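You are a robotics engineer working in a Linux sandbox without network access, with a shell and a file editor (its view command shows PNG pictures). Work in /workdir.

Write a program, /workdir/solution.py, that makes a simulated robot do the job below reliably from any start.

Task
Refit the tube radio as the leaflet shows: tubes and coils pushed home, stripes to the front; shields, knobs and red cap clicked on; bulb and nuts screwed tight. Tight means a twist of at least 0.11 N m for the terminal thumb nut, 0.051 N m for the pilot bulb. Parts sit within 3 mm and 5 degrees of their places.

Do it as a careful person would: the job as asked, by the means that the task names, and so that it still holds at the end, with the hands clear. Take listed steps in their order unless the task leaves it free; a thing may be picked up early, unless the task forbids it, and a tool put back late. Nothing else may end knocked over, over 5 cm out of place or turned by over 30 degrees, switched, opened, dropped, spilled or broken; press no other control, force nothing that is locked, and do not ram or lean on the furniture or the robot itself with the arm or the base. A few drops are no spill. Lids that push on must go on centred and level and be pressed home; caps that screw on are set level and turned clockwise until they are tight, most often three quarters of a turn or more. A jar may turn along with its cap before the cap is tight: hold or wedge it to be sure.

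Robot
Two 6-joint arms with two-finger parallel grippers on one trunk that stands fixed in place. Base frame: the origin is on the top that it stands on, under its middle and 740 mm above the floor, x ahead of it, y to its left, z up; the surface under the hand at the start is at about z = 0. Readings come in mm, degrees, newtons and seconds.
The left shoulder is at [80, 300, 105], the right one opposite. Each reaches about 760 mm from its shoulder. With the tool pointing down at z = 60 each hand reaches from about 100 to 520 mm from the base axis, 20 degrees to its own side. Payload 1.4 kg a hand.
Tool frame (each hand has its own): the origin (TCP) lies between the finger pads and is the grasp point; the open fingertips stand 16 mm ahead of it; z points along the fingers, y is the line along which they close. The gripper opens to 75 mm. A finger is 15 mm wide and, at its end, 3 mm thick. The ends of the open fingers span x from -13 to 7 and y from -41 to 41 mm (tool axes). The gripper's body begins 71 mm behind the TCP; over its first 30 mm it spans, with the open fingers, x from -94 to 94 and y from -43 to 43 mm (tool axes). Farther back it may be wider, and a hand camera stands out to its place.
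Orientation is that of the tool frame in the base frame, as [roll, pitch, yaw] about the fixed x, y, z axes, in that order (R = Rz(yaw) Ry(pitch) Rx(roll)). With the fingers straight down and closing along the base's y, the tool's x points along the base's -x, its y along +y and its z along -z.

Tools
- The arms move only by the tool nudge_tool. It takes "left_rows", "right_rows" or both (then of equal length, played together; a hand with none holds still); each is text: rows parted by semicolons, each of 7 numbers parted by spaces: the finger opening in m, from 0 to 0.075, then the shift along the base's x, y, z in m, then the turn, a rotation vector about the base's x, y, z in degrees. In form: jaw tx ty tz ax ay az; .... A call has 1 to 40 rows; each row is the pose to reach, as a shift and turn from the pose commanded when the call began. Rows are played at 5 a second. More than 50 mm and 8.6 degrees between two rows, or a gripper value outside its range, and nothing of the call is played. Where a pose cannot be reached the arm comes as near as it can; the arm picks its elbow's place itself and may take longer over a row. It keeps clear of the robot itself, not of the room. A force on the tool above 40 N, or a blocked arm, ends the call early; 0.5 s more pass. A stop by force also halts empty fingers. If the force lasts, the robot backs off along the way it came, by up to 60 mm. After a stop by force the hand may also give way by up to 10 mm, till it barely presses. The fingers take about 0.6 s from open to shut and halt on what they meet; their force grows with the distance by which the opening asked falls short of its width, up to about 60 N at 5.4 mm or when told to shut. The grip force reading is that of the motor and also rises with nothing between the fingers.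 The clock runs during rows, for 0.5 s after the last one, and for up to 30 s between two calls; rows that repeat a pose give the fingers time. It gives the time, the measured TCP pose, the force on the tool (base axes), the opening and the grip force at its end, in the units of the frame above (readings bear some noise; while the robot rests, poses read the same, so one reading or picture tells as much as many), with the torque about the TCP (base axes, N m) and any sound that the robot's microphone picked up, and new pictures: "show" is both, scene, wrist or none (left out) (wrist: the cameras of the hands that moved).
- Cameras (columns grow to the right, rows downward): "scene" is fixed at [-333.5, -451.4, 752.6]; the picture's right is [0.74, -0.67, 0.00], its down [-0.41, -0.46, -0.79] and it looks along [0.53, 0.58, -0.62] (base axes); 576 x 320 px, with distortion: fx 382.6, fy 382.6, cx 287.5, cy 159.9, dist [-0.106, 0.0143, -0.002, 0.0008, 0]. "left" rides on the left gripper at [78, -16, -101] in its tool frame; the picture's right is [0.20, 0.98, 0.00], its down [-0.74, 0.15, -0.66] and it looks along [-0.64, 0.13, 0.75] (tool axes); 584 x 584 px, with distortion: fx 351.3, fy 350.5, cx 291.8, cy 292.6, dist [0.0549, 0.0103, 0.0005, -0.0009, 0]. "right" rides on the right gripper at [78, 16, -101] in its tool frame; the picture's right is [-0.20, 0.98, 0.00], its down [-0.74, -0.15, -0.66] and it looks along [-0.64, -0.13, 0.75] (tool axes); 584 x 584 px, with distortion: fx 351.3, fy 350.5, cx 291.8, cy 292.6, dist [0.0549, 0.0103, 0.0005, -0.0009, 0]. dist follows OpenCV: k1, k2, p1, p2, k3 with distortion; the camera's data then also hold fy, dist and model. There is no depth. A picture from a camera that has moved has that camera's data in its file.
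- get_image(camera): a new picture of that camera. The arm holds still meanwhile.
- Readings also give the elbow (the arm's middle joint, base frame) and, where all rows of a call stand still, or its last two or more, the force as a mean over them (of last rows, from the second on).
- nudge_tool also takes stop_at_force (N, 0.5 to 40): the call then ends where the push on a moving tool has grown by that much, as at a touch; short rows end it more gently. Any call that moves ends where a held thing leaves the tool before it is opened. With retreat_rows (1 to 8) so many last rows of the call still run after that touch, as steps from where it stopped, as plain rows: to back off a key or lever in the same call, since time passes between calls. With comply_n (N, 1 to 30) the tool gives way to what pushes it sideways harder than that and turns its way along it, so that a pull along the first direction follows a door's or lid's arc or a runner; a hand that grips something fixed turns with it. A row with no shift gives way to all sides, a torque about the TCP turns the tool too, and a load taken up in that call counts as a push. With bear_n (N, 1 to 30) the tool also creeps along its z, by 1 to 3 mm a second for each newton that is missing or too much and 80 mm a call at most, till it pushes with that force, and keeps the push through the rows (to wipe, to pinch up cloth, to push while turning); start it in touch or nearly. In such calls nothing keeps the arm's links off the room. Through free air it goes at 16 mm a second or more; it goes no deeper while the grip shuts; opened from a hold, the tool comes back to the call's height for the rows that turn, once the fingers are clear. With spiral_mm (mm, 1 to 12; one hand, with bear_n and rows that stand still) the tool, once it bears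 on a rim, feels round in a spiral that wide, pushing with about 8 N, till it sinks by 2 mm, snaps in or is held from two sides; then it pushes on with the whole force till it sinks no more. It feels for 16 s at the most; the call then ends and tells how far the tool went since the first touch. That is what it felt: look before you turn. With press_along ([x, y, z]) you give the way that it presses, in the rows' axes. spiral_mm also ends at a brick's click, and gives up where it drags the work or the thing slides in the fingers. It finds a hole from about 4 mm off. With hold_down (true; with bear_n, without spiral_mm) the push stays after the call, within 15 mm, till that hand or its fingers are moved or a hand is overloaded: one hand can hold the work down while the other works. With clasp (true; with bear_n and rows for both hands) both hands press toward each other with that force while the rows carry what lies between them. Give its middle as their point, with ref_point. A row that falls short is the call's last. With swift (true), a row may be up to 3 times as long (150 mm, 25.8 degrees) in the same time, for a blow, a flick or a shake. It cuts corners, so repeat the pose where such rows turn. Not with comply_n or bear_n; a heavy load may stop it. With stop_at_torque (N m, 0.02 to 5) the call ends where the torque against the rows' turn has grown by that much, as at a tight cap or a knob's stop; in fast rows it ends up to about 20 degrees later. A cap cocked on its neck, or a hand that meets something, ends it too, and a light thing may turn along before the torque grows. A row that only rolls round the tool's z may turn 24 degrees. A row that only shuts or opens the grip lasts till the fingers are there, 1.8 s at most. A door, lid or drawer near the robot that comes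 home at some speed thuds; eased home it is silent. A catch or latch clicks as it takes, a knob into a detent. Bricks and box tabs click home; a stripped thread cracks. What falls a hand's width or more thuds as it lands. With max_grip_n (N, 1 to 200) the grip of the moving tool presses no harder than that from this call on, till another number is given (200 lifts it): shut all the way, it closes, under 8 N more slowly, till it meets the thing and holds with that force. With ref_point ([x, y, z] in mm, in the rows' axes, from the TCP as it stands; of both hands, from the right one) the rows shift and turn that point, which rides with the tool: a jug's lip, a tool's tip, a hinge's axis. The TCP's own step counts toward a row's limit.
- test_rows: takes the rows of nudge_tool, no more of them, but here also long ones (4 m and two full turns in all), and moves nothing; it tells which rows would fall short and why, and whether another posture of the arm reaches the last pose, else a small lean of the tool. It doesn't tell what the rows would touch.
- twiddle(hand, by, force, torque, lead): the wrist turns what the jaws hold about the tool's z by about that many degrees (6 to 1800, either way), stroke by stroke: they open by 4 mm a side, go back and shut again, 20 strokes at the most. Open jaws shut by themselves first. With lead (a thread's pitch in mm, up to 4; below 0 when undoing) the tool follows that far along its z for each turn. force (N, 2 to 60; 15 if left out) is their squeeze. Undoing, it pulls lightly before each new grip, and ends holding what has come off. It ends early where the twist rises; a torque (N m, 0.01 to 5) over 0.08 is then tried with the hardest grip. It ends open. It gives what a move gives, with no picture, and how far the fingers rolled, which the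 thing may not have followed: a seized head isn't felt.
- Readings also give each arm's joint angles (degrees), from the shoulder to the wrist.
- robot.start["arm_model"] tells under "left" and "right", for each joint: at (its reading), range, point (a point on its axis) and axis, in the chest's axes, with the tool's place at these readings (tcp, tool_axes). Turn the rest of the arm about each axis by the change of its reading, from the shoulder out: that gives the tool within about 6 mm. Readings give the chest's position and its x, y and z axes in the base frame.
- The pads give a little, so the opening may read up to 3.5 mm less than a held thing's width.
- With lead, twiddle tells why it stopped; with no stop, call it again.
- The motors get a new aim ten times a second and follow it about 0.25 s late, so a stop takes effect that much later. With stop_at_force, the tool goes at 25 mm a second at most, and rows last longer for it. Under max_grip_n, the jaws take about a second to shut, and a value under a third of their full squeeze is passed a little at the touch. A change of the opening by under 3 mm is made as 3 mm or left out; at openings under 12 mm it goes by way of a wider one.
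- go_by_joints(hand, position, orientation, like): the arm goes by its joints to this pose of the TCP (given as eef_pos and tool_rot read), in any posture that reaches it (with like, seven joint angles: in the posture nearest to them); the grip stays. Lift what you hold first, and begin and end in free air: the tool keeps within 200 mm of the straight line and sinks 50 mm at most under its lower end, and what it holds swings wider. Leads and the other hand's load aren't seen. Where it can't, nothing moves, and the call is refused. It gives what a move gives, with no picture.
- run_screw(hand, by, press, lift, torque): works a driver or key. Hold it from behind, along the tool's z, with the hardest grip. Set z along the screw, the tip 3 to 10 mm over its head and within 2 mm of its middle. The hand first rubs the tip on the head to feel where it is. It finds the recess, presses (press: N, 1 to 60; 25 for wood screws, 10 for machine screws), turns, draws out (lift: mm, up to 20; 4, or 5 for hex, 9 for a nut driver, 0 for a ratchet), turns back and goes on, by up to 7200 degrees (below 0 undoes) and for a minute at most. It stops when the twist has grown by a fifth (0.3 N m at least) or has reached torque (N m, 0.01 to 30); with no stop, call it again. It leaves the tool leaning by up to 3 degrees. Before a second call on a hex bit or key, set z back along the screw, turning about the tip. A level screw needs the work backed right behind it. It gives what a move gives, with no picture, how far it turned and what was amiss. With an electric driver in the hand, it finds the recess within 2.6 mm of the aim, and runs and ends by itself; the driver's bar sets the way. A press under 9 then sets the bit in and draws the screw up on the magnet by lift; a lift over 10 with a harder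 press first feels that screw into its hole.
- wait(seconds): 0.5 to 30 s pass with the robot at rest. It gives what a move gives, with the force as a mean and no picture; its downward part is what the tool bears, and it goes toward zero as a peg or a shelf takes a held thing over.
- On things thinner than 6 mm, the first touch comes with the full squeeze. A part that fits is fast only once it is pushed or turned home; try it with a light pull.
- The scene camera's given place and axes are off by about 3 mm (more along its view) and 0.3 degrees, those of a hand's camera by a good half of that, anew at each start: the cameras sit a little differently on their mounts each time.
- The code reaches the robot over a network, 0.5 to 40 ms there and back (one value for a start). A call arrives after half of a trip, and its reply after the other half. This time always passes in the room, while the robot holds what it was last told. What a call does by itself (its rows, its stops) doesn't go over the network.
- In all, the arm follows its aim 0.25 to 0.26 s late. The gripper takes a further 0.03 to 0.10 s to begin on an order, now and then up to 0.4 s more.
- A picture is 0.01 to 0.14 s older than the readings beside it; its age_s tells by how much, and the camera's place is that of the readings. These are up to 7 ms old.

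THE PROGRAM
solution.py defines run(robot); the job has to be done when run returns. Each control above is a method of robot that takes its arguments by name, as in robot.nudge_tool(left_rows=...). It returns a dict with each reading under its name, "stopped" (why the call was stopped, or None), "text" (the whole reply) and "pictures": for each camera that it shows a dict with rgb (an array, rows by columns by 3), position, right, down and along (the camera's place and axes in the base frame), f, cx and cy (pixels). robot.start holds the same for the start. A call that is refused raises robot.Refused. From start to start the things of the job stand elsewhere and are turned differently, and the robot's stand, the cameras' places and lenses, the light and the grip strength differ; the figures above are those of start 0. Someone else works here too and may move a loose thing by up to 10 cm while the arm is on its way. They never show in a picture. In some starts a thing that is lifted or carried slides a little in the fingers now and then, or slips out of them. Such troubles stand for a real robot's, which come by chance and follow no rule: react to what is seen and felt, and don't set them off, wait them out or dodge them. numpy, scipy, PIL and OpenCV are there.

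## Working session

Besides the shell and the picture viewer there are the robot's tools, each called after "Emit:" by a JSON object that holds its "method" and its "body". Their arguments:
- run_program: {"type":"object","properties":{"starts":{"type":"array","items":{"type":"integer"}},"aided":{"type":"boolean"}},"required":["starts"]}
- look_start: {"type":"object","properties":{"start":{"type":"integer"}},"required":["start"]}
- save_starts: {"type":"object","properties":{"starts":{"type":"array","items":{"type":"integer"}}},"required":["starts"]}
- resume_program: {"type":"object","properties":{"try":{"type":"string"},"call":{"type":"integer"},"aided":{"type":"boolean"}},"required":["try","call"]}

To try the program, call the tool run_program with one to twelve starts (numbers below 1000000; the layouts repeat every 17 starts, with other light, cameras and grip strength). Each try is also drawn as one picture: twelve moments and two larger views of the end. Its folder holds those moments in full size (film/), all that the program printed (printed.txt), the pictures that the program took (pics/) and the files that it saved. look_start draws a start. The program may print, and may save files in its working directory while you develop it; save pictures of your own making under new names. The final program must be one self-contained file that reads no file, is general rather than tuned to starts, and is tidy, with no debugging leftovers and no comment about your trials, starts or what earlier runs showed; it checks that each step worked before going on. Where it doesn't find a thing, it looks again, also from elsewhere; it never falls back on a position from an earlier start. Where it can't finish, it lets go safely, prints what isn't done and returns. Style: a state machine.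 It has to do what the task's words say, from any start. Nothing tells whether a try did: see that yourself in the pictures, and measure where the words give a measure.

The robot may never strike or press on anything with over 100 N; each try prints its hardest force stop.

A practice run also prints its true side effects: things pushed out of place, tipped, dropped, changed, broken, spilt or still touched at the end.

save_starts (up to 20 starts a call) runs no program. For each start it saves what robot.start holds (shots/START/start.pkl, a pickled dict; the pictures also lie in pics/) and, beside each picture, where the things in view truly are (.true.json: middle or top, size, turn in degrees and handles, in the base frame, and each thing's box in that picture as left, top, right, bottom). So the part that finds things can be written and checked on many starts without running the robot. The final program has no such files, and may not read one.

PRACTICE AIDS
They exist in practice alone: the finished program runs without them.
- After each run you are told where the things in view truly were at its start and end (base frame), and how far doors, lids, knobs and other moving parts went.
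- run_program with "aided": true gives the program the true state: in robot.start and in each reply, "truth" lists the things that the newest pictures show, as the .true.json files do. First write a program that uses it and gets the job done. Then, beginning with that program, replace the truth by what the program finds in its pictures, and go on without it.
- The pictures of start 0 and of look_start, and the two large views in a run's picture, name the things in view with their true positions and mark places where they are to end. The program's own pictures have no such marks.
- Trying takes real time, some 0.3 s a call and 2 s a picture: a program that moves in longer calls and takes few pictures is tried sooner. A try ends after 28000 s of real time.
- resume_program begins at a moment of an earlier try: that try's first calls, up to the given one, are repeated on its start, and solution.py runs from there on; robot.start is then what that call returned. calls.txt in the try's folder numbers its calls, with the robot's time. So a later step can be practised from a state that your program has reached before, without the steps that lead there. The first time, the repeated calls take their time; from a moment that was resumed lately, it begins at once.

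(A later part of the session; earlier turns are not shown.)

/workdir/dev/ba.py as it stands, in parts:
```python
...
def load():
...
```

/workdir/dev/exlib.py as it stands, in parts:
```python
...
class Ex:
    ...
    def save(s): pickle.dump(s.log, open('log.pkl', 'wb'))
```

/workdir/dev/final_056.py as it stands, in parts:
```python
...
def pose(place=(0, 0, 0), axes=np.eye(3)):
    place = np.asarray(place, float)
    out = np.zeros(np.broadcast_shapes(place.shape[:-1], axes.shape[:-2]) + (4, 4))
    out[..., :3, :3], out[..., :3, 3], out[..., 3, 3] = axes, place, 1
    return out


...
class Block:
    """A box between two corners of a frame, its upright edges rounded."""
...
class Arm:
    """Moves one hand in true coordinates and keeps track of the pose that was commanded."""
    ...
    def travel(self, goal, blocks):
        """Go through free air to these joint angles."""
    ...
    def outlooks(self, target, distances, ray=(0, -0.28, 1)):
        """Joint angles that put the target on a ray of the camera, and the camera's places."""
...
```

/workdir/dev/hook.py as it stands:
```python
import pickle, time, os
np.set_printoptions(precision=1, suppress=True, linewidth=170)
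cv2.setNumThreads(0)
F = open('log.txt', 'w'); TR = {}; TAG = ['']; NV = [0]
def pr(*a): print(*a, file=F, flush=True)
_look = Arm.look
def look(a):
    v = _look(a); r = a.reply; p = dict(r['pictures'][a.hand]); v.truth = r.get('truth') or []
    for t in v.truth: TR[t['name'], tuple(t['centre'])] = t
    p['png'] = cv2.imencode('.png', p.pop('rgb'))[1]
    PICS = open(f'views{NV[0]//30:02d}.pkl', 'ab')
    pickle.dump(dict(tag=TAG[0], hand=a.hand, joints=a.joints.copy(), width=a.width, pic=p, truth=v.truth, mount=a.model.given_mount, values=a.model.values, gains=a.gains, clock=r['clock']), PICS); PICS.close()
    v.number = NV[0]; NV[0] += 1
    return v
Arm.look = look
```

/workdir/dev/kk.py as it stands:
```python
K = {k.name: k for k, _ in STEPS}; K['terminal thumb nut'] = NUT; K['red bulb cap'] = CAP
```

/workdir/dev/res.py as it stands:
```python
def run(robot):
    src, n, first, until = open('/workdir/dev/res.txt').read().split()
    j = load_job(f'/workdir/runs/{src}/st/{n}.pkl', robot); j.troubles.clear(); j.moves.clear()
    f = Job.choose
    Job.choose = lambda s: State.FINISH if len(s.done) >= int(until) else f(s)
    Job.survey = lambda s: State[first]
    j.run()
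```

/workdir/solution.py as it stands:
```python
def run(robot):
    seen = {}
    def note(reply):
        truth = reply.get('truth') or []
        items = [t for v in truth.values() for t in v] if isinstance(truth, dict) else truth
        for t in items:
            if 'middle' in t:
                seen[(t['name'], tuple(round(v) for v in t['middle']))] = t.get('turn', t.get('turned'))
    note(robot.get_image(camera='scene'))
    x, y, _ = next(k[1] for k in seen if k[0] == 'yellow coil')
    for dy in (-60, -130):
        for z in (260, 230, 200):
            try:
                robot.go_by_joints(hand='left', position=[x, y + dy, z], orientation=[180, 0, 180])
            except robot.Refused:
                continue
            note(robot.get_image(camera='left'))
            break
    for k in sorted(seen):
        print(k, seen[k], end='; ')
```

```bash
cd /workdir; grep -n "truth" dev/hook.py dev/kk.py dev/res.py | head -8
```

```text
dev/hook.py:8:    v = _look(a); r = a.reply; p = dict(r['pictures'][a.hand]); v.truth = r.get('truth') or []
dev/hook.py:9:    for t in v.truth: TR[t['name'], tuple(t['centre'])] = t
dev/hook.py:12:    pickle.dump(dict(tag=TAG[0], hand=a.hand, joints=a.joints.copy(), width=a.width, pic=p, truth=v.truth, mount=a.model.given_mount, values=a.model.values, gains=a.gains, clock=r['clock']), PICS); PICS.close()
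```

```bash
cd /workdir; cat > dev/peek.py <<'E'
def run(robot):
    seen = {}
    def note(reply):
        for t in reply.get('truth') or []:
            if 'centre' in t:
                seen[(t['name'], tuple(round(v) for v in t['centre']))] = (t.get('yaw'), t.get('tilt'))
    note(robot.get_image(camera='scene'))
    x, y, _ = next(k[1] for k in seen if k[0] == 'yellow coil')
    for dx, dy in ((0, -60), (20, -130), (50, 30)):
        for z in (260, 230, 200):
            try:
                robot.go_by_joints(hand='left', position=[x + dx, y + dy, z], orientation=[180, 0, 180])
            except robot.Refused:
                continue
            note(robot.get_image(camera='left'))
            break
    for k in sorted(seen):
        print(k, seen[k], end='; ')
E
cp dev/peek.py solution.py
```

```text
(no output)
```

Emit:
{"method": "resume_program", "body": {"try": "056_start252", "call": 2799, "aided": true}}

```text
start 252: the program ran to its end; ended at 2295 s after 10 calls; force stops 0; side effects: none; picture: runs/057_start252/film.png
truly, at the start (base frame, mm): terminal thumb nut middle [102.0, 166.0, 7.0], turned 92.0 degrees; terminal thumb nut middle [249.0, 615.0, 7.0], turned 79.0 degrees; red bulb cap middle [232.0, -142.0, 14.0], turned 83.0 degrees; small knob middle [173.0, -165.0, 10.0], turned 8.0 degrees; large knob middle [471.0, -276.0, 10.0], turned 127.0 degrees; small knob middle [277.0, -201.0, 10.0], turned -76.0 degrees; red coil middle [365.0, -200.0, 41.0], turned -90.0 degrees; yellow coil middle [365.0, -260.0, 41.0], turned -90.0 degrees; slim tube middle [259.0, 455.0, 50.0], turned -81.0 degrees; slim tube middle [270.0, 386.0, 50.0], turned -81.0 degrees; tube shield middle [255.0, -309.0, 20.0],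 turned -168.0 degrees; tube shield middle [383.0, -390.0, 20.0], turned -95.0 degrees; power tube middle [323.0, 501.0, 62.0], turned -81.0 degrees; power tube middle [345.0, 363.0, 62.0], turned -81.0 degrees; rectifier tube middle [334.0, 432.0, 63.0], turned -81.0 degrees; coil holder middle [365.0, -225.0, 10.0], turned -90.0 degrees
truly, at the end (base frame, mm): terminal thumb nut middle [207.0, 262.0, 63.0], turned 142.0 degrees; terminal thumb nut middle [207.0, 212.0, 63.0], turned 86.0 degrees; red coil middle [273.0, 250.0, 71.0], turned -90.0 degrees; yellow coil middle [273.0, 110.0, 71.0], turned -90.0 degrees; tube shield middle [273.0, 40.0, 91.0], turned -170.0 degrees; tube shield middle [273.0, 180.0, 91.0], turned -20.0 degrees; power tube middle [341.0, 240.0, 92.0], turned -90.0 degrees; power tube middle [341.0, 165.0, 92.0], turned -90.0 degrees; rectifier tube middle [341.0, 85.0, 93.0], turned -90.0 degrees; tube holder middle [299.0, 426.0, 10.0], turned -81.0 degrees; coil holder middle [365.0, -225.0, 10.0], turned -90.0 degrees
('coil holder', (365, -225, 10)) (-90.0, 0); ('large knob', (207, 86, 63)) (135.0, 0); ('power tube', (341, 165, 92)) (-90.0, 1); ('power tube', (341, 240, 92)) (-90.0, 0); ('rectifier tube', (341, 85, 93)) (-90.0, 0); ('red coil', (273, 250, 71)) (-90.0, 0); ('terminal thumb nut', (207, 212, 63)) (86.0, 0); ('terminal thumb nut', (207, 262, 63)) (142.0, 0); ('tube holder', (299, 426, 10)) (-81.0, 0); ('tube shield', (273, 40, 91)) (-170.0, 0); ('tube shield', (273, 180, 91)) (-20.0, 0); ('yellow coil', (273, 110, 71)) (-90.0, 0);
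```

```bash
cd /workdir; ls -d runs/05[6-9]* | tail -4; wc -l solution.py; tail -12 runs/057_start252/calls.txt; cat dev/res.py | head -60; grep -n -A22 "def park" dev/final_056.py
```

```text
runs/056_start253
runs/056_start254
runs/056_start255
runs/057_start252
18 solution.py
2789 2286.8 s test_rows
2790 2287.7 s nudge_tool
2791 2287.7 s test_rows
2792 2288.8 s nudge_tool
2793 2288.9 s test_rows
2794 2290.8 s nudge_tool
2795 2290.8 s test_rows
2796 2291.5 s nudge_tool
2797 2291.6 s test_rows
2798 2291.7 s test_rows
2799 2294.4 s nudge_tool
2800 2294.4 s get_image
def run(robot):
    src, n, first, until = open('/workdir/dev/res.txt').read().split()
    j = load_job(f'/workdir/runs/{src}/st/{n}.pkl', robot); j.troubles.clear(); j.moves.clear()
    f = Job.choose
    Job.choose = lambda s: State.FINISH if len(s.done) >= int(until) else f(s)
    Job.survey = lambda s: State[first]
    j.run()
1451:    def park(self, arm):
1452-        if np.abs(arm.joints - arm.parked).max() > 5:
1453-            arm.travel(arm.parked, self.blocks(arm))
1454-
1455-    def go(self, arm, joints, *without):
1456-        """Move one arm through the air, with the other out of its way."""
1457-        self.park(self.other(arm))
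1458-        arm.travel(np.asarray(joints, float), self.blocks(arm, *without))
1459-
1460-    def look_at(self, target, direction=UP, distances=(170, 210, 260, 330), part=None):
1461-        """One more picture of a place, from near this direction and unlike the last one."""
1462-        options = []
1463-        for arm in self.arms:
1464-            joints, eyes = arm.outlooks(target, distances)
1465-            joints, eyes = only((joints, eyes), self.in_the_open(arm, joints))
1466-            rays = unit(eyes - target)
1467-            solid = [block for block in self.blocks(arm, part) if block not in self.unexplored]
1468-            costs = (angle_between(rays, unit(direction)) + length(eyes - target) / 5
1469-                     + np.abs(joints - arm.joints).max(1) / 8)
1470-            for point in target + ring(12, 0, np.arange(0, 360, 90)):
1471-                costs += 25 * ~in_sight(point, eyes, solid)
1472-            for view in self.views[-1:] if part else ():
1473-                costs += 2 * np.maximum(35 - angle_between(rays, unit(view.eye - target)), 0)
```

```bash
cd /workdir; grep -n -A22 "^class Arm:" dev/final_056.py; grep -n -A16 "def travel" dev/final_056.py;  grep -n -A18 "def outlooks" dev/final_056.py; grep -n -A16 "^class Bench" dev/final_056.py; grep -n -A12 "    def blocks" dev/final_056.py; grep -n -A12 "^class Block" dev/final_056.py; grep -n "parked" dev/final_056.py
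```

```text
1178:class Arm:
1179-    """Moves one hand in true coordinates and keeps track of the pose that was commanded."""
1180-    BACKLASH = 0.11
1181-    RAISED = np.array([-20.0, -4, -8, 0])  # shoulder, elbow, wrist and lean, clear of the table
1182-    DETOURS = np.pad([(-7, 0), (0, -10), (-15, 0), (-5, -20), (-28, 3), (-12, -32)], ((0, 0), (1, 3)))
1183-
1184-    def __init__(self, robot, hand):
1185-        self.robot, self.hand = robot, hand
1186-        self.side = np.sign(SHOULDER[hand][1])
1187-        self.swing, self.heard = 0.0, ''
1188-        self.note(robot.start)
1189-        self.aim, self.aim_weight, self.jaw = self.read_pose, 10, min(self.width, 75.0)
1190-        camera = camera_pose(robot.start['pictures'][hand])
1191-        self.model = Calibration(hand, inverse(self.read_pose) @ camera)
1192-        self.trim, self.gains = np.zeros(3), np.ones(3)
1193-        self.load, self.parked = np.zeros((0, 4)), self.raised(self.joints)
1194-
1195-    def note(self, reply):
1196-        def reading(name):
1197-            return np.array(reply[f'{self.hand}_{name}'])
1198-        self.reply = reply
1199-        self.heard += reply.get('heard') or ''
1200-        axes = Rotation.from_euler('xyz', reading('tool_rot'), degrees=True).as_matrix()
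1343:    def travel(self, goal, blocks):
1344-        """Go through free air to these joint angles."""
1345-        limits = (40, 8.4) if len(self.load) else (50, 13)
1346-        aims, here = [], backward(self.hand, self.aim)
1347-        for end in self.route(goal, blocks):
1348-            path = np.linspace(here, end, 40)
1349-            poses = forward(self.hand, path)
1350-            steps = length(twist_between(poses[:-1], poses[1:]).reshape(-1, 2, 3))
1351-            rows = np.r_[0, np.cumsum(np.max(steps / limits, -1) + 1e-9)]
1352-            shares = np.interp(eased(rows[-1]), rows / rows[-1], np.linspace(0, 1, 40))
1353-            aims += list(forward(self.hand, here + np.outer(shares, end - here)))
1354-            here = end
1355-        self.trim = np.zeros(3)
1356-        self.play(aims, swift=not len(self.load))
1357-        self.hang_free()
1358-        if length((self.aim - aims[-1])[:3, 3]) > 25:
1359-            raise Trouble('the arm fell short of its goal')
1402:    def outlooks(self, target, distances, ray=(0, -0.28, 1)):
1403-        """Joint angles that put the target on a ray of the camera, and the camera's places."""
1404-        pitch, lean, roll = np.mgrid[-66:11:11, -48:49:12, -108:109:18].reshape(3, -1)
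1405-        swing = rot(2, heading(target - SHOULDER[self.hand]))
1406-        axes = swing @ rot(1, pitch) @ rot(0, lean) @ rot(2, roll) @ FINGERS_DOWN
1407-        seen = placed(self.model.mount(), np.outer(distances, unit(np.array(ray, float))))
1408-        tools = np.concatenate([pose(target - axes @ point, axes) for point in seen])
1409-        joints = self.model.joints(tools)
1410-        good = joint_room(joints) > 1
1411-        return joints[good], (tools[good] @ self.model.mount())[:, :3, 3]
1412-
1413-
1414-# --------------------------------------------------------------------------------- the bench
1415-
1416-class Bench:
1417-    """What is known about the things on the table, and the moves that serve to find it out."""
1418-
1419-    def __init__(self, robot):
1420-        self.arms = [Arm(robot, hand) for hand in SHOULDER]
1416:class Bench:
1417-    """What is known about the things on the table, and the moves that serve to find it out."""
1418-
1419-    def __init__(self, robot):
1420-        self.arms = [Arm(robot, hand) for hand in SHOULDER]
1421-        self.chassis = self.table = None
1422-        self.fixtures, self.holders, self.clutter, self.walls, self.unexplored = [], [], [], [], []
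1423-        self.parts, self.phantoms, self.views = [], [], []
1424-        self.strays = set()  # kinds that may have fallen, any way up and also on the chassis
1425-
1426-    def other(self, arm):
1427-        return self.arms[arm is self.arms[0]]
1428-
1429-    def blocks(self, arm=None, *without):
1430-        """All that stands about; for an arm that moves, also the other arm and the unknown."""
1431-        blocks = stand_blocks() + self.fixtures + self.holders + self.clutter + self.walls
1432-        if arm:
1237:    def blocks(self):
1238-        """The room that the arm takes when it is parked."""
1239-        limbs = self.spheres(self.parked, self.load)
1240-        return [Block(self.model.tool(self.parked), (-100, -62, -215), (102, 62, 16)),
1241-                *(column(pose(sphere[:3]), sphere[3], -sphere[3], sphere[3]) for sphere in limbs)]
1242-
1243-    def raised(self, joints):
1244-        return np.r_[joints[0], self.RAISED, joints[5]]
1245-
1246-    def route(self, goal, blocks):
1247-        """A short way through the air to the goal, as joint waypoints."""
1248-        if joint_room(goal) < -1:
1249-            raise NoWay('the pose is out of reach')
--
1429:    def blocks(self, arm=None, *without):
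1430-        """All that stands about; for an arm that moves, also the other arm and the unknown."""
1431-        blocks = stand_blocks() + self.fixtures + self.holders + self.clutter + self.walls
1432-        if arm:
1433-            blocks += self.other(arm).blocks() + self.unexplored
1434-        return blocks + [part.block() for part in self.parts if part not in without]
1435-
1436-    def loose(self, kind=None):
1437-        return [part for part in self.parts if not part.step and kind in (None, part.kind)]
1438-
1439-    def missing(self):
1440-        return Counter(kind for kind, _ in STEPS) - Counter(part.kind for part in self.parts)
1441-
554:class Block:
555-    """A box between two corners of a frame, its upright edges rounded."""
556-
557-    def __init__(self, frame, low, high, rounding=0.0):
558-        self.frame = frame @ pose(np.add(low, high) / 2)
559-        self.half, self.rounding = np.subtract(high, low) / 2, rounding
560-        self.span = np.abs(self.frame[:3, :3]) @ self.half
561-
562-    def distance(self, points):
563-        def corner(a, b):
564-            return np.hypot(np.maximum(a, 0), np.maximum(b, 0)) + np.minimum(np.maximum(a, b), 0)
565-        local = np.abs((points - self.frame[:3, 3]) @ self.frame[:3, :3]) - self.half
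566-        x, y, z = np.moveaxis(local, -1, 0)
1193:        self.load, self.parked = np.zeros((0, 4)), self.raised(self.joints)
1238:        """The room that the arm takes when it is parked."""
1239:        limbs = self.spheres(self.parked, self.load)
1240:        return [Block(self.model.tool(self.parked), (-100, -62, -215), (102, 62, 16)),
1452:        if np.abs(arm.joints - arm.parked).max() > 5:
1453:            arm.travel(arm.parked, self.blocks(arm))
1521:            arm.parked = postures[max(0, np.sum(arm.room(postures, self.walls, 75)[:, 0] > 18) - 1)]
```

```bash
cd /workdir; cat > dev/peek.py <<'E'
def run(robot):
    seen = {}
    def note(reply):
        for t in reply.get('truth') or []:
            if 'centre' in t:
                seen[(t['name'], tuple(round(v) for v in t['centre']))] = (t.get('yaw'), t.get('tilt'))
    note(robot.get_image(camera='scene'))
    x, y, _ = next(k[1] for k in seen if k[0] == 'yellow coil')
    left, right = Arm(robot, 'left'), Arm(robot, 'right')
    blocks = [Block(pose(np.array([x, y, 0.0])), (-120, -200, 0), (120, 200, 150))]
    for turn in (-15, -15):
        try:
            right.travel(right.joints + np.r_[turn, 0, 0, 0, 0, 0], blocks)
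        except Exception as e:
            print('right', e)
        note(robot.get_image(camera='scene'))
    for d in ((-60, -110, 63), (-60, 20, 63)):
        try:
            joints, eyes = left.outlooks(np.array([x, y, 0.0]) + d, (300, 330))
            joints = joints[eyes[:, 2] > 320]
            left.travel(joints[np.argmin(np.abs(joints - left.joints).max(1))], blocks)
        except Exception as e:
            print('left', e)
        note(robot.get_image(camera='left'))
    for k in sorted(seen):
        print(k, seen[k], end='; ')
E
(cat dev/final_056.py; echo; echo; cat dev/peek.py) > solution.py; python -c "import solution; print('ok')"
```

```text
ok
```

Emit:
{"method": "resume_program", "body": {"try": "056_start252", "call": 2799, "aided": true}}

```text
start 252: the program crashed; ended at 2294 s after 1 calls; force stops 0; side effects: none; picture: runs/058_start252/film.png
truly, at the start (base frame, mm): terminal thumb nut middle [102.0, 166.0, 7.0], turned 92.0 degrees; terminal thumb nut middle [249.0, 615.0, 7.0], turned 79.0 degrees; red bulb cap middle [232.0, -142.0, 14.0], turned 83.0 degrees; small knob middle [173.0, -165.0, 10.0], turned 8.0 degrees; large knob middle [471.0, -276.0, 10.0], turned 127.0 degrees; small knob middle [277.0, -201.0, 10.0], turned -76.0 degrees; red coil middle [365.0, -200.0, 41.0], turned -90.0 degrees; yellow coil middle [365.0, -260.0, 41.0], turned -90.0 degrees; slim tube middle [259.0, 455.0, 50.0], turned -81.0 degrees; slim tube middle [270.0, 386.0, 50.0], turned -81.0 degrees; tube shield middle [255.0, -309.0, 20.0], turned -168.0 degrees; tube shield middle [383.0, -390.0, 20.0], turned -95.0 degrees; power tube middle [323.0, 501.0, 62.0], turned -81.0 degrees; power tube middle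 [345.0, 363.0, 62.0], turned -81.0 degrees; rectifier tube middle [334.0, 432.0, 63.0], turned -81.0 degrees; coil holder middle [365.0, -225.0, 10.0], turned -90.0 degrees
truly, at the end (base frame, mm): terminal thumb nut middle [207.0, 262.0, 63.0], turned 142.0 degrees; terminal thumb nut middle [207.0, 212.0, 63.0], turned 86.0 degrees; red coil middle [273.0, 250.0, 71.0], turned -90.0 degrees; yellow coil middle [273.0, 110.0, 71.0], turned -90.0 degrees; slim tube middle [273.0, 180.0, 80.0], turned -90.0 degrees; tube shield middle [273.0, 40.0, 91.0], turned -170.0 degrees; tube shield middle [273.0, 180.0, 91.0], turned -20.0 degrees; power tube middle [341.0, 240.0, 92.0], turned -90.0 degrees; power tube middle [341.0, 165.0, 92.0], turned -90.0 degrees; rectifier tube middle [341.0, 85.0, 93.0], turned -90.0 degrees; tube holder middle [299.0, 426.0, 10.0], turned -81.0 degrees; coil holder middle [365.0, -225.0, 10.0], turned -90.0 degrees
Traceback (most recent call last):
  File "solution.py", line 2531, in run
    left, right = Arm(robot, 'left'), Arm(robot, 'right')
                  ~~~^^^^^^^^^^^^^^^
  File "solution.py", line 1190, in __init__
    camera = camera_pose(robot.start['pictures'][hand])
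                         ~~~~~~~~~~~~~~~~~~~~~~~^^^^^^
KeyError: 'left'
```

```bash
cd /workdir; cp solution.py dev/peek_full.py; cp dev/final_056.py solution.py
```

```text
(no output)
```

```bash
cd /workdir; sed -i "s|^    left, right = Arm(robot, 'left')|    robot.start['pictures'] = {h: robot.get_image(camera=h)['pictures'][h] for h in ('left', 'right')}\n&|" dev/peek.py; (cat dev/final_056.py; echo; echo; cat dev/peek.py) > dev/peek_full.py; cp dev/peek_full.py solution.py; python -c "import solution; print('ok')"
```

```text
ok
```

Emit:
{"method": "resume_program", "body": {"try": "056_start252", "call": 2799, "aided": true}}

```text
start 252: the program ran to its end; ended at 2303 s after 19 calls; force stops 0; side effects: none; picture: runs/059_start252/film.png
truly, at the start (base frame, mm): terminal thumb nut middle [102.0, 166.0, 7.0], turned 92.0 degrees; terminal thumb nut middle [249.0, 615.0, 7.0], turned 79.0 degrees; red bulb cap middle [232.0, -142.0, 14.0], turned 83.0 degrees; small knob middle [173.0, -165.0, 10.0], turned 8.0 degrees; large knob middle [471.0, -276.0, 10.0], turned 127.0 degrees; small knob middle [277.0, -201.0, 10.0], turned -76.0 degrees; red coil middle [365.0, -200.0, 41.0], turned -90.0 degrees; yellow coil middle [365.0, -260.0, 41.0], turned -90.0 degrees; slim tube middle [259.0, 455.0, 50.0], turned -81.0 degrees; slim tube middle [270.0, 386.0, 50.0], turned -81.0 degrees; tube shield middle [255.0, -309.0, 20.0], turned -168.0 degrees; tube shield middle [383.0, -390.0, 20.0], turned -95.0 degrees; power tube middle [323.0, 501.0, 62.0], turned -81.0 degrees; power tube middle [345.0, 363.0, 62.0], turned -81.0 degrees; rectifier tube middle [334.0, 432.0, 63.0], turned -81.0 degrees; coil holder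 middle [365.0, -225.0, 10.0], turned -90.0 degrees
truly, at the end (base frame, mm): terminal thumb nut middle [207.0, 262.0, 63.0], turned 142.0 degrees; terminal thumb nut middle [207.0, 212.0, 63.0], turned 86.0 degrees; red bulb cap middle [207.0, -38.0, 70.0], turned -60.0 degrees; small knob middle [207.0, 152.0, 63.0], turned 119.0 degrees; large knob middle [207.0, 86.0, 63.0], turned 135.0 degrees; small knob middle [207.0, 22.0, 63.0], turned -77.0 degrees; red coil middle [273.0, 250.0, 71.0], turned -90.0 degrees; yellow coil middle [273.0, 110.0, 71.0], turned -90.0 degrees; blue coil middle [273.0, -30.0, 71.0], turned -91.0 degrees; slim tube middle [273.0, 180.0, 80.0], turned -90.0 degrees; slim tube middle [273.0, 40.0, 80.0], turned -90.0 degrees; tube shield middle [273.0, 40.0, 91.0], turned -170.0 degrees; tube shield middle [273.0, 180.0, 91.0], turned -20.0 degrees; power tube middle [341.0, 240.0, 92.0], turned -90.0 degrees; power tube middle [341.0, 165.0, 92.0], turned -90.0 degrees; rectifier tube middle [341.0, 85.0, 93.0], turned -90.0 degrees
('blue coil', (273, -30, 71)) (-91.0, 0); ('coil holder', (365, -225, 10)) (-90.0, 0); ('large knob', (207, 86, 63)) (135.0, 0); ('power tube', (341, 165, 92)) (-90.0, 1); ('power tube', (341, 240, 92)) (-90.0, 0); ('radio chassis', (275, 110, 53)) (-90.0, 0); ('rectifier tube', (341, 85, 93)) (-90.0, 0); ('red bulb cap', (207, -38, 70)) (-60.0, 0); ('red coil', (273, 250, 71)) (-90.0, 0); ('slim tube', (273, 40, 80)) (-90.0, 0); ('slim tube', (273, 180, 80)) (-90.0, 0); ('small knob', (207, 22, 63)) (-77.0, 0); ('small knob', (207, 152, 63)) (119.0, 0); ('terminal thumb nut', (207, 212, 63)) (86.0, 0); ('terminal thumb nut', (207, 262, 63)) (142.0, 0); ('tube holder', (299, 426, 10)) (-81.0, 0); ('tube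 shield', (273, 40, 91)) (-170.0, 0); ('tube shield', (273, 180, 91)) (-20.0, 0); ('yellow coil', (273, 110, 71)) (-90.0, 0);
```

```bash
cd /workdir; cp dev/final_056.py solution.py
```

```text
(no output)
```

```bash
cd /workdir; cp dev/peek_full.py solution.py
```

```text
(no output)
```

Emit:
{"method": "resume_program", "body": {"try": "056_start253", "call": 2873, "aided": true}}

```text
start 253: the program ran to its end; ended at 2454 s after 19 calls; force stops 2, the hardest at 40 N; side effects: none; picture: runs/060_start253/film.png
truly, at the start (base frame, mm): terminal thumb nut middle [529.0, 705.0, 7.0], turned -143.0 degrees; terminal thumb nut middle [244.0, 552.0, 7.0], turned 165.0 degrees; pilot bulb middle [196.0, 47.0, 8.0], turned -169.0 degrees; small knob middle [276.0, -55.0, 10.0], turned -170.0 degrees; large knob middle [268.0, -130.0, 10.0], turned -152.0 degrees; small knob middle [129.0, 45.0, 10.0], turned -42.0 degrees; red coil middle [415.0, -100.0, 41.0], turned -90.0 degrees; yellow coil middle [409.0, -297.0, 17.0], turned 83.0 degrees; blue coil middle [415.0, -40.0, 41.0], turned -90.0 degrees; slim tube middle [379.0, 567.0, 50.0], turned -87.0 degrees; slim tube middle [383.0, 497.0, 50.0], turned -87.0 degrees; tube shield middle [115.0, -71.0, 20.0], turned 129.0 degrees; tube shield middle [271.0, -244.0, 20.0], turned 67.0 degrees; power tube middle [448.0, 605.0, 62.0], turned -87.0 degrees; power tube middle [454.0, 465.0, 62.0], turned -87.0 degrees; rectifier tube middle [451.0, 535.0, 63.0], turned -87.0 degrees
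truly, at the end (base frame, mm): terminal thumb nut middle [257.0, 362.0, 63.0], turned -146.0 degrees; terminal thumb nut middle [257.0, 312.0, 63.0], turned -146.0 degrees; small knob middle [257.0, 252.0, 63.0], turned -170.0 degrees; large knob middle [257.0, 186.0, 63.0], turned -12.0 degrees; small knob middle [257.0, 122.0, 63.0], turned 58.0 degrees; red coil middle [323.0, 350.0, 71.0], turned -91.0 degrees; yellow coil middle [323.0, 210.0, 71.0], turned -89.0 degrees; slim tube middle [323.0, 140.0, 80.0], turned -90.0 degrees; tube shield middle [323.0, 280.0, 91.0], turned -30.0 degrees; tube shield middle [323.0, 140.0, 91.0], turned -161.0 degrees; power tube middle [392.0, 340.0, 92.0], turned -90.0 degrees; power tube middle [391.0, 265.0, 92.0], turned -90.0 degrees; rectifier tube middle [391.0, 185.0, 93.0], turned -90.0 degrees; radio chassis middle [325.0, 210.0, 53.0], turned -90.0 degrees; leaflet middle [578.0, 192.0, 133.0], turned -85.0 degrees
('blue coil', (323, 70, 71)) (-91.0, 0); ('coil holder', (415, -125, 10)) (-90.0, 0); ('large knob', (257, 186, 63)) (-12.0, 0); ('leaflet', (578, 192, 133)) (-85.0, 0); ('power tube', (391, 265, 92)) (-90.0, 0); ('power tube', (392, 340, 92)) (-90.0, 1); ('radio chassis', (325, 210, 53)) (-90.0, 0); ('rectifier tube', (391, 185, 93)) (-90.0, 1); ('red bulb cap', (257, 62, 70)) (-54.0, 0); ('red coil', (323, 350, 71)) (-91.0, 0); ('slim tube', (323, 140, 80)) (-90.0, 0); ('slim tube', (323, 280, 80)) (-90.0, 0); ('small knob', (257, 122, 63)) (58.0, 0); ('small knob', (257, 252, 63)) (-170.0, 0); ('speaker', (630, -350, 80)) (-102.0, 0); ('terminal thumb nut', (257, 312, 63)) (-146.0, 0); ('terminal thumb nut', (257, 362, 63)) (-146.0, 0); ('tube holder', (416, 534, 10)) (-87.0, 0); ('tube shield', (323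, 140, 91)) (-161.0, 0); ('tube shield', (323, 280, 91)) (-30.0, 0); ('yellow coil', (323, 210, 71)) (-89.0, 0);
```

Emit:
{"method": "resume_program", "body": {"try": "056_start248", "call": 2883, "aided": true}}

```text
start 248: the program ran to its end; ended at 2512 s after 19 calls; force stops 1, the hardest at 40 N; side effects: none; picture: runs/061_start248/film.png
truly, at the start (base frame, mm): terminal thumb nut middle [474.0, 351.0, 7.0], turned 115.0 degrees; terminal thumb nut middle [128.0, 181.0, 7.0], turned -151.0 degrees; pilot bulb middle [266.0, -410.0, 8.0], turned -108.0 degrees; red bulb cap middle [283.0, -293.0, 14.0], turned -145.0 degrees; large knob middle [126.0, -219.0, 10.0], turned -19.0 degrees; small knob middle [475.0, -70.0, 10.0], turned 108.0 degrees; red coil middle [406.0, -187.0, 41.0], turned -89.0 degrees; yellow coil middle [408.0, -247.0, 41.0], turned -89.0 degrees; blue coil middle [405.0, -127.0, 41.0], turned -89.0 degrees; slim tube middle [315.0, 436.0, 50.0], turned -56.0 degrees; tube shield middle [135.0, -26.0, 20.0], turned -125.0 degrees; tube shield middle [286.0, -204.0, 20.0], turned 5.0 degrees; power tube middle [392.0, 446.0, 62.0], turned -56.0 degrees; rectifier tube middle [353.0, 504.0, 63.0], turned -56.0 degrees; coil holder middle [407.0, -212.0, 10.0], turned -89.0 degrees; radio chassis middle [325.0, 110.0, 53.0], turned -90.0 degrees
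truly, at the end (base frame, mm): terminal thumb nut middle [257.0, 262.0, 63.0], turned 56.0 degrees; terminal thumb nut middle [257.0, 212.0, 63.0], turned -134.0 degrees; small knob middle [257.0, 22.0, 63.0], turned 81.0 degrees; large knob middle [257.0, 86.0, 63.0], turned 139.0 degrees; small knob middle [257.0, 152.0, 63.0], turned 85.0 degrees; red coil middle [323.0, 250.0, 71.0], turned -89.0 degrees; yellow coil middle [323.0, 110.0, 71.0], turned -90.0 degrees; blue coil middle [323.0, -30.0, 71.0], turned -91.0 degrees; slim tube middle [323.0, 40.0, 80.0], turned -90.0 degrees; tube shield middle [323.0, 40.0, 91.0], turned -178.0 degrees; tube shield middle [323.0, 180.0, 91.0], turned -30.0 degrees; power tube middle [391.0, 165.0, 92.0], turned -90.0 degrees; power tube middle [391.0, 240.0, 92.0], turned -90.0 degrees; rectifier tube middle [391.0, 85.0, 93.0], turned -90.0 degrees; radio chassis middle [325.0, 110.0, 53.0], turned -90.0 degrees; tube holder middle [324.0, 485.0, 10.0], turned -56.0 degrees
('blue coil', (323, -30, 71)) (-91.0, 0); ('coil holder', (407, -212, 10)) (-89.0, 0); ('large knob', (257, 86, 63)) (139.0, 0); ('leaflet', (621, 128, 133)) (-90.0, 0); ('power tube', (391, 165, 92)) (-90.0, 0); ('power tube', (391, 240, 92)) (-90.0, 0); ('radio chassis', (325, 110, 53)) (-90.0, 0); ('rectifier tube', (391, 85, 93)) (-90.0, 0); ('red bulb cap', (257, -38, 70)) (-89.0, 0); ('red coil', (323, 250, 71)) (-89.0, 0); ('slim tube', (323, 40, 80)) (-90.0, 0); ('small knob', (257, 22, 63)) (81.0, 0); ('small knob', (257, 152, 63)) (85.0, 0); ('terminal thumb nut', (257, 212, 63)) (-134.0, 0); ('terminal thumb nut', (257, 262, 63)) (56.0, 0); ('tube holder', (324, 485, 10)) (-56.0, 0); ('tube shield', (323, 40, 91)) (-178.0, 0); ('tube shield',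 (323, 180, 91)) (-30.0, 0); ('yellow coil', (323, 110, 71)) (-90.0, 0);
```

Emit:
{"method": "resume_program", "body": {"try": "056_start255", "call": 2758, "aided": true}}

```text
start 255: the program ran to its end; ended at 2385 s after 19 calls; force stops 0; side effects: none; picture: runs/062_start255/film.png
truly, at the start (base frame, mm): terminal thumb nut middle [93.0, 448.0, 7.0], turned -171.0 degrees; terminal thumb nut middle [416.0, 471.0, 7.0], turned -54.0 degrees; pilot bulb middle [412.0, -244.0, 8.0], turned -96.0 degrees; red bulb cap middle [462.0, -179.0, 14.0], turned -116.0 degrees; large knob middle [98.0, 82.0, 10.0], turned 169.0 degrees; small knob middle [261.0, -80.0, 10.0], turned 44.0 degrees; red coil middle [360.0, -46.0, 41.0], turned -102.0 degrees; yellow coil middle [347.0, -105.0, 41.0], turned -102.0 degrees; slim tube middle [327.0, 654.0, 50.0], turned -65.0 degrees; slim tube middle [357.0, 591.0, 50.0], turned -65.0 degrees; tube shield middle [159.0, -67.0, 20.0], turned -108.0 degrees; power tube middle [376.0, 716.0, 62.0], turned -65.0 degrees; power tube middle [435.0, 589.0, 62.0], turned -65.0 degrees; rectifier tube middle [405.0, 653.0, 63.0], turned -65.0 degrees; radio chassis middle [325.0, 260.0, 53.0], turned -90.0 degrees; leaflet middle [619.0, 290.0, 133.0], turned -88.0 degrees
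truly, at the end (base frame, mm): terminal thumb nut middle [257.0, 362.0, 63.0], turned 109.0 degrees; terminal thumb nut middle [257.0, 412.0, 63.0], turned -173.0 degrees; red bulb cap middle [257.0, 112.0, 70.0], turned -106.0 degrees; small knob middle [257.0, 172.0, 63.0], turned -165.0 degrees; large knob middle [257.0, 236.0, 63.0], turned -131.0 degrees; small knob middle [257.0, 302.0, 63.0], turned -176.0 degrees; red coil middle [323.0, 400.0, 71.0], turned -91.0 degrees; yellow coil middle [323.0, 260.0, 71.0], turned -89.0 degrees; blue coil middle [323.0, 120.0, 71.0], turned -90.0 degrees; slim tube middle [323.0, 330.0, 80.0], turned -90.0 degrees; tube shield middle [323.0, 330.0, 91.0], turned -31.0 degrees; tube shield middle [323.0, 190.0, 91.0], turned 164.0 degrees; power tube middle [392.0, 390.0, 92.0], turned -90.0 degrees; power tube middle [392.0, 315.0, 92.0], turned -90.0 degrees; rectifier tube middle [391.0, 235.0, 93.0], turned -90.0 degrees; radio chassis middle [325.0, 260.0, 53.0], turned -90.0 degrees
('blue coil', (323, 120, 71)) (-90.0, 0); ('coil holder', (355, -71, 10)) (-102.0, 0); ('large knob', (257, 236, 63)) (-131.0, 0); ('pilot bulb', (257, 112, 67)) (-116.0, 0); ('power tube', (392, 315, 92)) (-90.0, 1); ('power tube', (392, 390, 92)) (-90.0, 1); ('radio chassis', (325, 260, 53)) (-90.0, 0); ('rectifier tube', (391, 235, 93)) (-90.0, 0); ('red bulb cap', (257, 112, 70)) (-106.0, 0); ('red coil', (323, 400, 71)) (-91.0, 0); ('slim tube', (323, 330, 80)) (-90.0, 0); ('small knob', (257, 172, 63)) (-165.0, 0); ('small knob', (257, 302, 63)) (-176.0, 0); ('terminal thumb nut', (257, 362, 63)) (109.0, 0); ('terminal thumb nut', (257, 412, 63)) (-173.0, 0); ('tube holder', (374, 638, 10)) (-65.0, 0); ('tube shield', (323, 190,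 91)) (164.0, 0); ('tube shield', (323, 330, 91)) (-31.0, 0); ('yellow coil', (323, 260, 71)) (-89.0, 0);
```

```bash
cd /workdir; cp dev/final_056.py solution.py; cmp solution.py runs/056_start255/solution.py && echo "solution.py = the version tried on 244-255"
```

```text
solution.py = the version tried on 244-255
```

Emit:
{"method": "save_starts", "body": {"starts": [253,248]}}

```text
shots/253: start.pkl, pics/000_scene.true.json, pics/000_right.true.json, pics/000_left.true.json
shots/248: start.pkl, pics/000_scene.true.json, pics/000_right.true.json, pics/000_left.true.json
```

```bash
cd /workdir; python - <<'E'
import glob,json
for s in (253,248):
    for f in glob.glob(f'/workdir/shots/{s}/pics/*.true.json'):
        for t in json.load(open(f))['things']:
            if t['name']=='leaflet': print(s,f.split('/')[-1],t['centre'],t['yaw'])
E
cmp solution.py runs/056_start255/solution.py && echo same; grep -c "^def run" solution.py; tail -32 solution.py; rm -rf __pycache__
```

```text
same
1
        grip.setbacks += 1
        dropped, place = len(grip.arm.load) and (grip.setbacks > 2 or not grip.holding), grip.frame[:3, 3]
        if not dropped:
            self.shunned[self.kind].append(grip.over(0))
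        if grip.clicked and grip.move.to_socket and not (dropped or self.kind.twist):
            self.part.step, self.part.fast = self.step, True
        if grip.setbacks > 2:
            grip.abandon()
        self.let_go()
        if self.part.step:
            return State.CHECK
        self.grip = None
        if grip.missed and self.doubtful:
            return self.dismiss()
        return self.lose(place) if dropped else State.CHOOSE

    def finish(self):
        if self.grip:
            with suppress(*self.failures):
                self.let_go()
            with suppress(*self.failures):
                self.grip.abandon()
        for arm in self.bench.arms:
            with suppress(*self.failures):
                self.bench.park(arm)
        left = [step[0].name for step in STEPS if step not in self.done]
        print('Not done: ' + ', '.join(left) + '.' if left else 'The radio is refitted.')
        return State.DONE


def run(robot):
    Job(robot).run()
```

```bash
cd /workdir; export OMP_NUM_THREADS=1; python - <<'E'
import glob,json,re,pickle,os
for f in sorted(glob.glob('/workdir/shots/*/pics/*.true.json')):
    s=int(f.split('/')[3])
    if s%17==253%17:
        print(s,f.split('/')[-1],[(t['centre'],t['yaw']) for t in json.load(open(f))['things'] if t['name']=='leaflet'])
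from PIL import Image
fs=sorted(glob.glob('/workdir/runs/056_start253/film/*.png')); g=sorted(glob.glob('/workdir/runs/060_start253/film/*.png'))
ims=[Image.open(f).convert('RGB') for f in (fs[0],g[-1])]; print(fs[0],g[-1],ims[0].size)
w,h=ims[0].size; box=(int(.28*w),int(.15*h),int(.72*w),int(.72*h))
cr=[i.crop(box).resize((620,452),Image.LANCZOS) for i in ims]
W=Image.new('RGB',(1240,452)); W.paste(cr[0],(0,0)); W.paste(cr[1],(620,0)); W.save('/workdir/pics/pm.png')
E
```

```text
15 000_left.true.json []
15 000_right.true.json []
15 000_scene.true.json []
253 000_left.true.json []
253 000_right.true.json []
253 000_scene.true.json []
/workdir/runs/056_start253/film/00_0s.png /workdir/runs/060_start253/film/11_2454s.png (640, 400)
```

View /workdir/pics/pm.png

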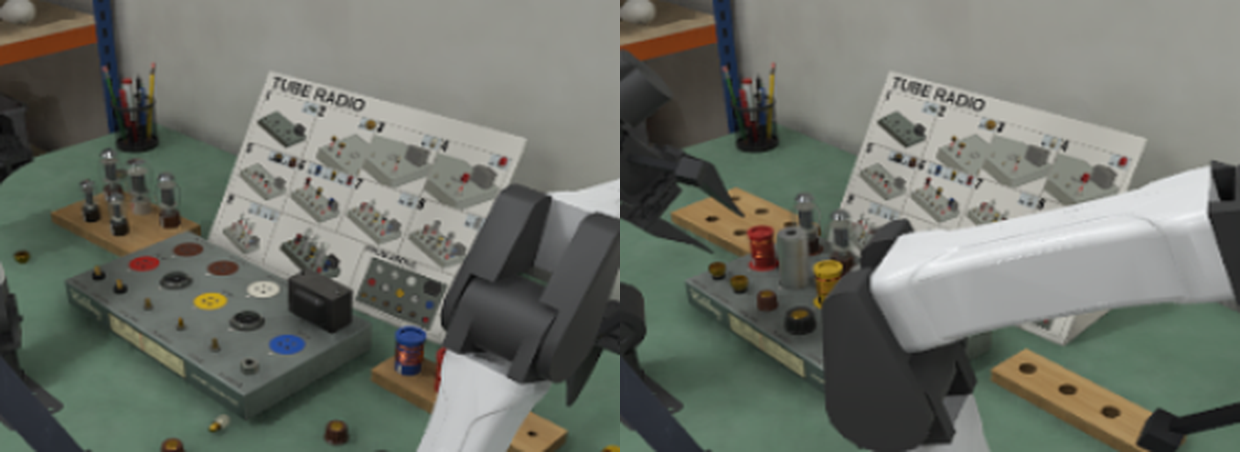

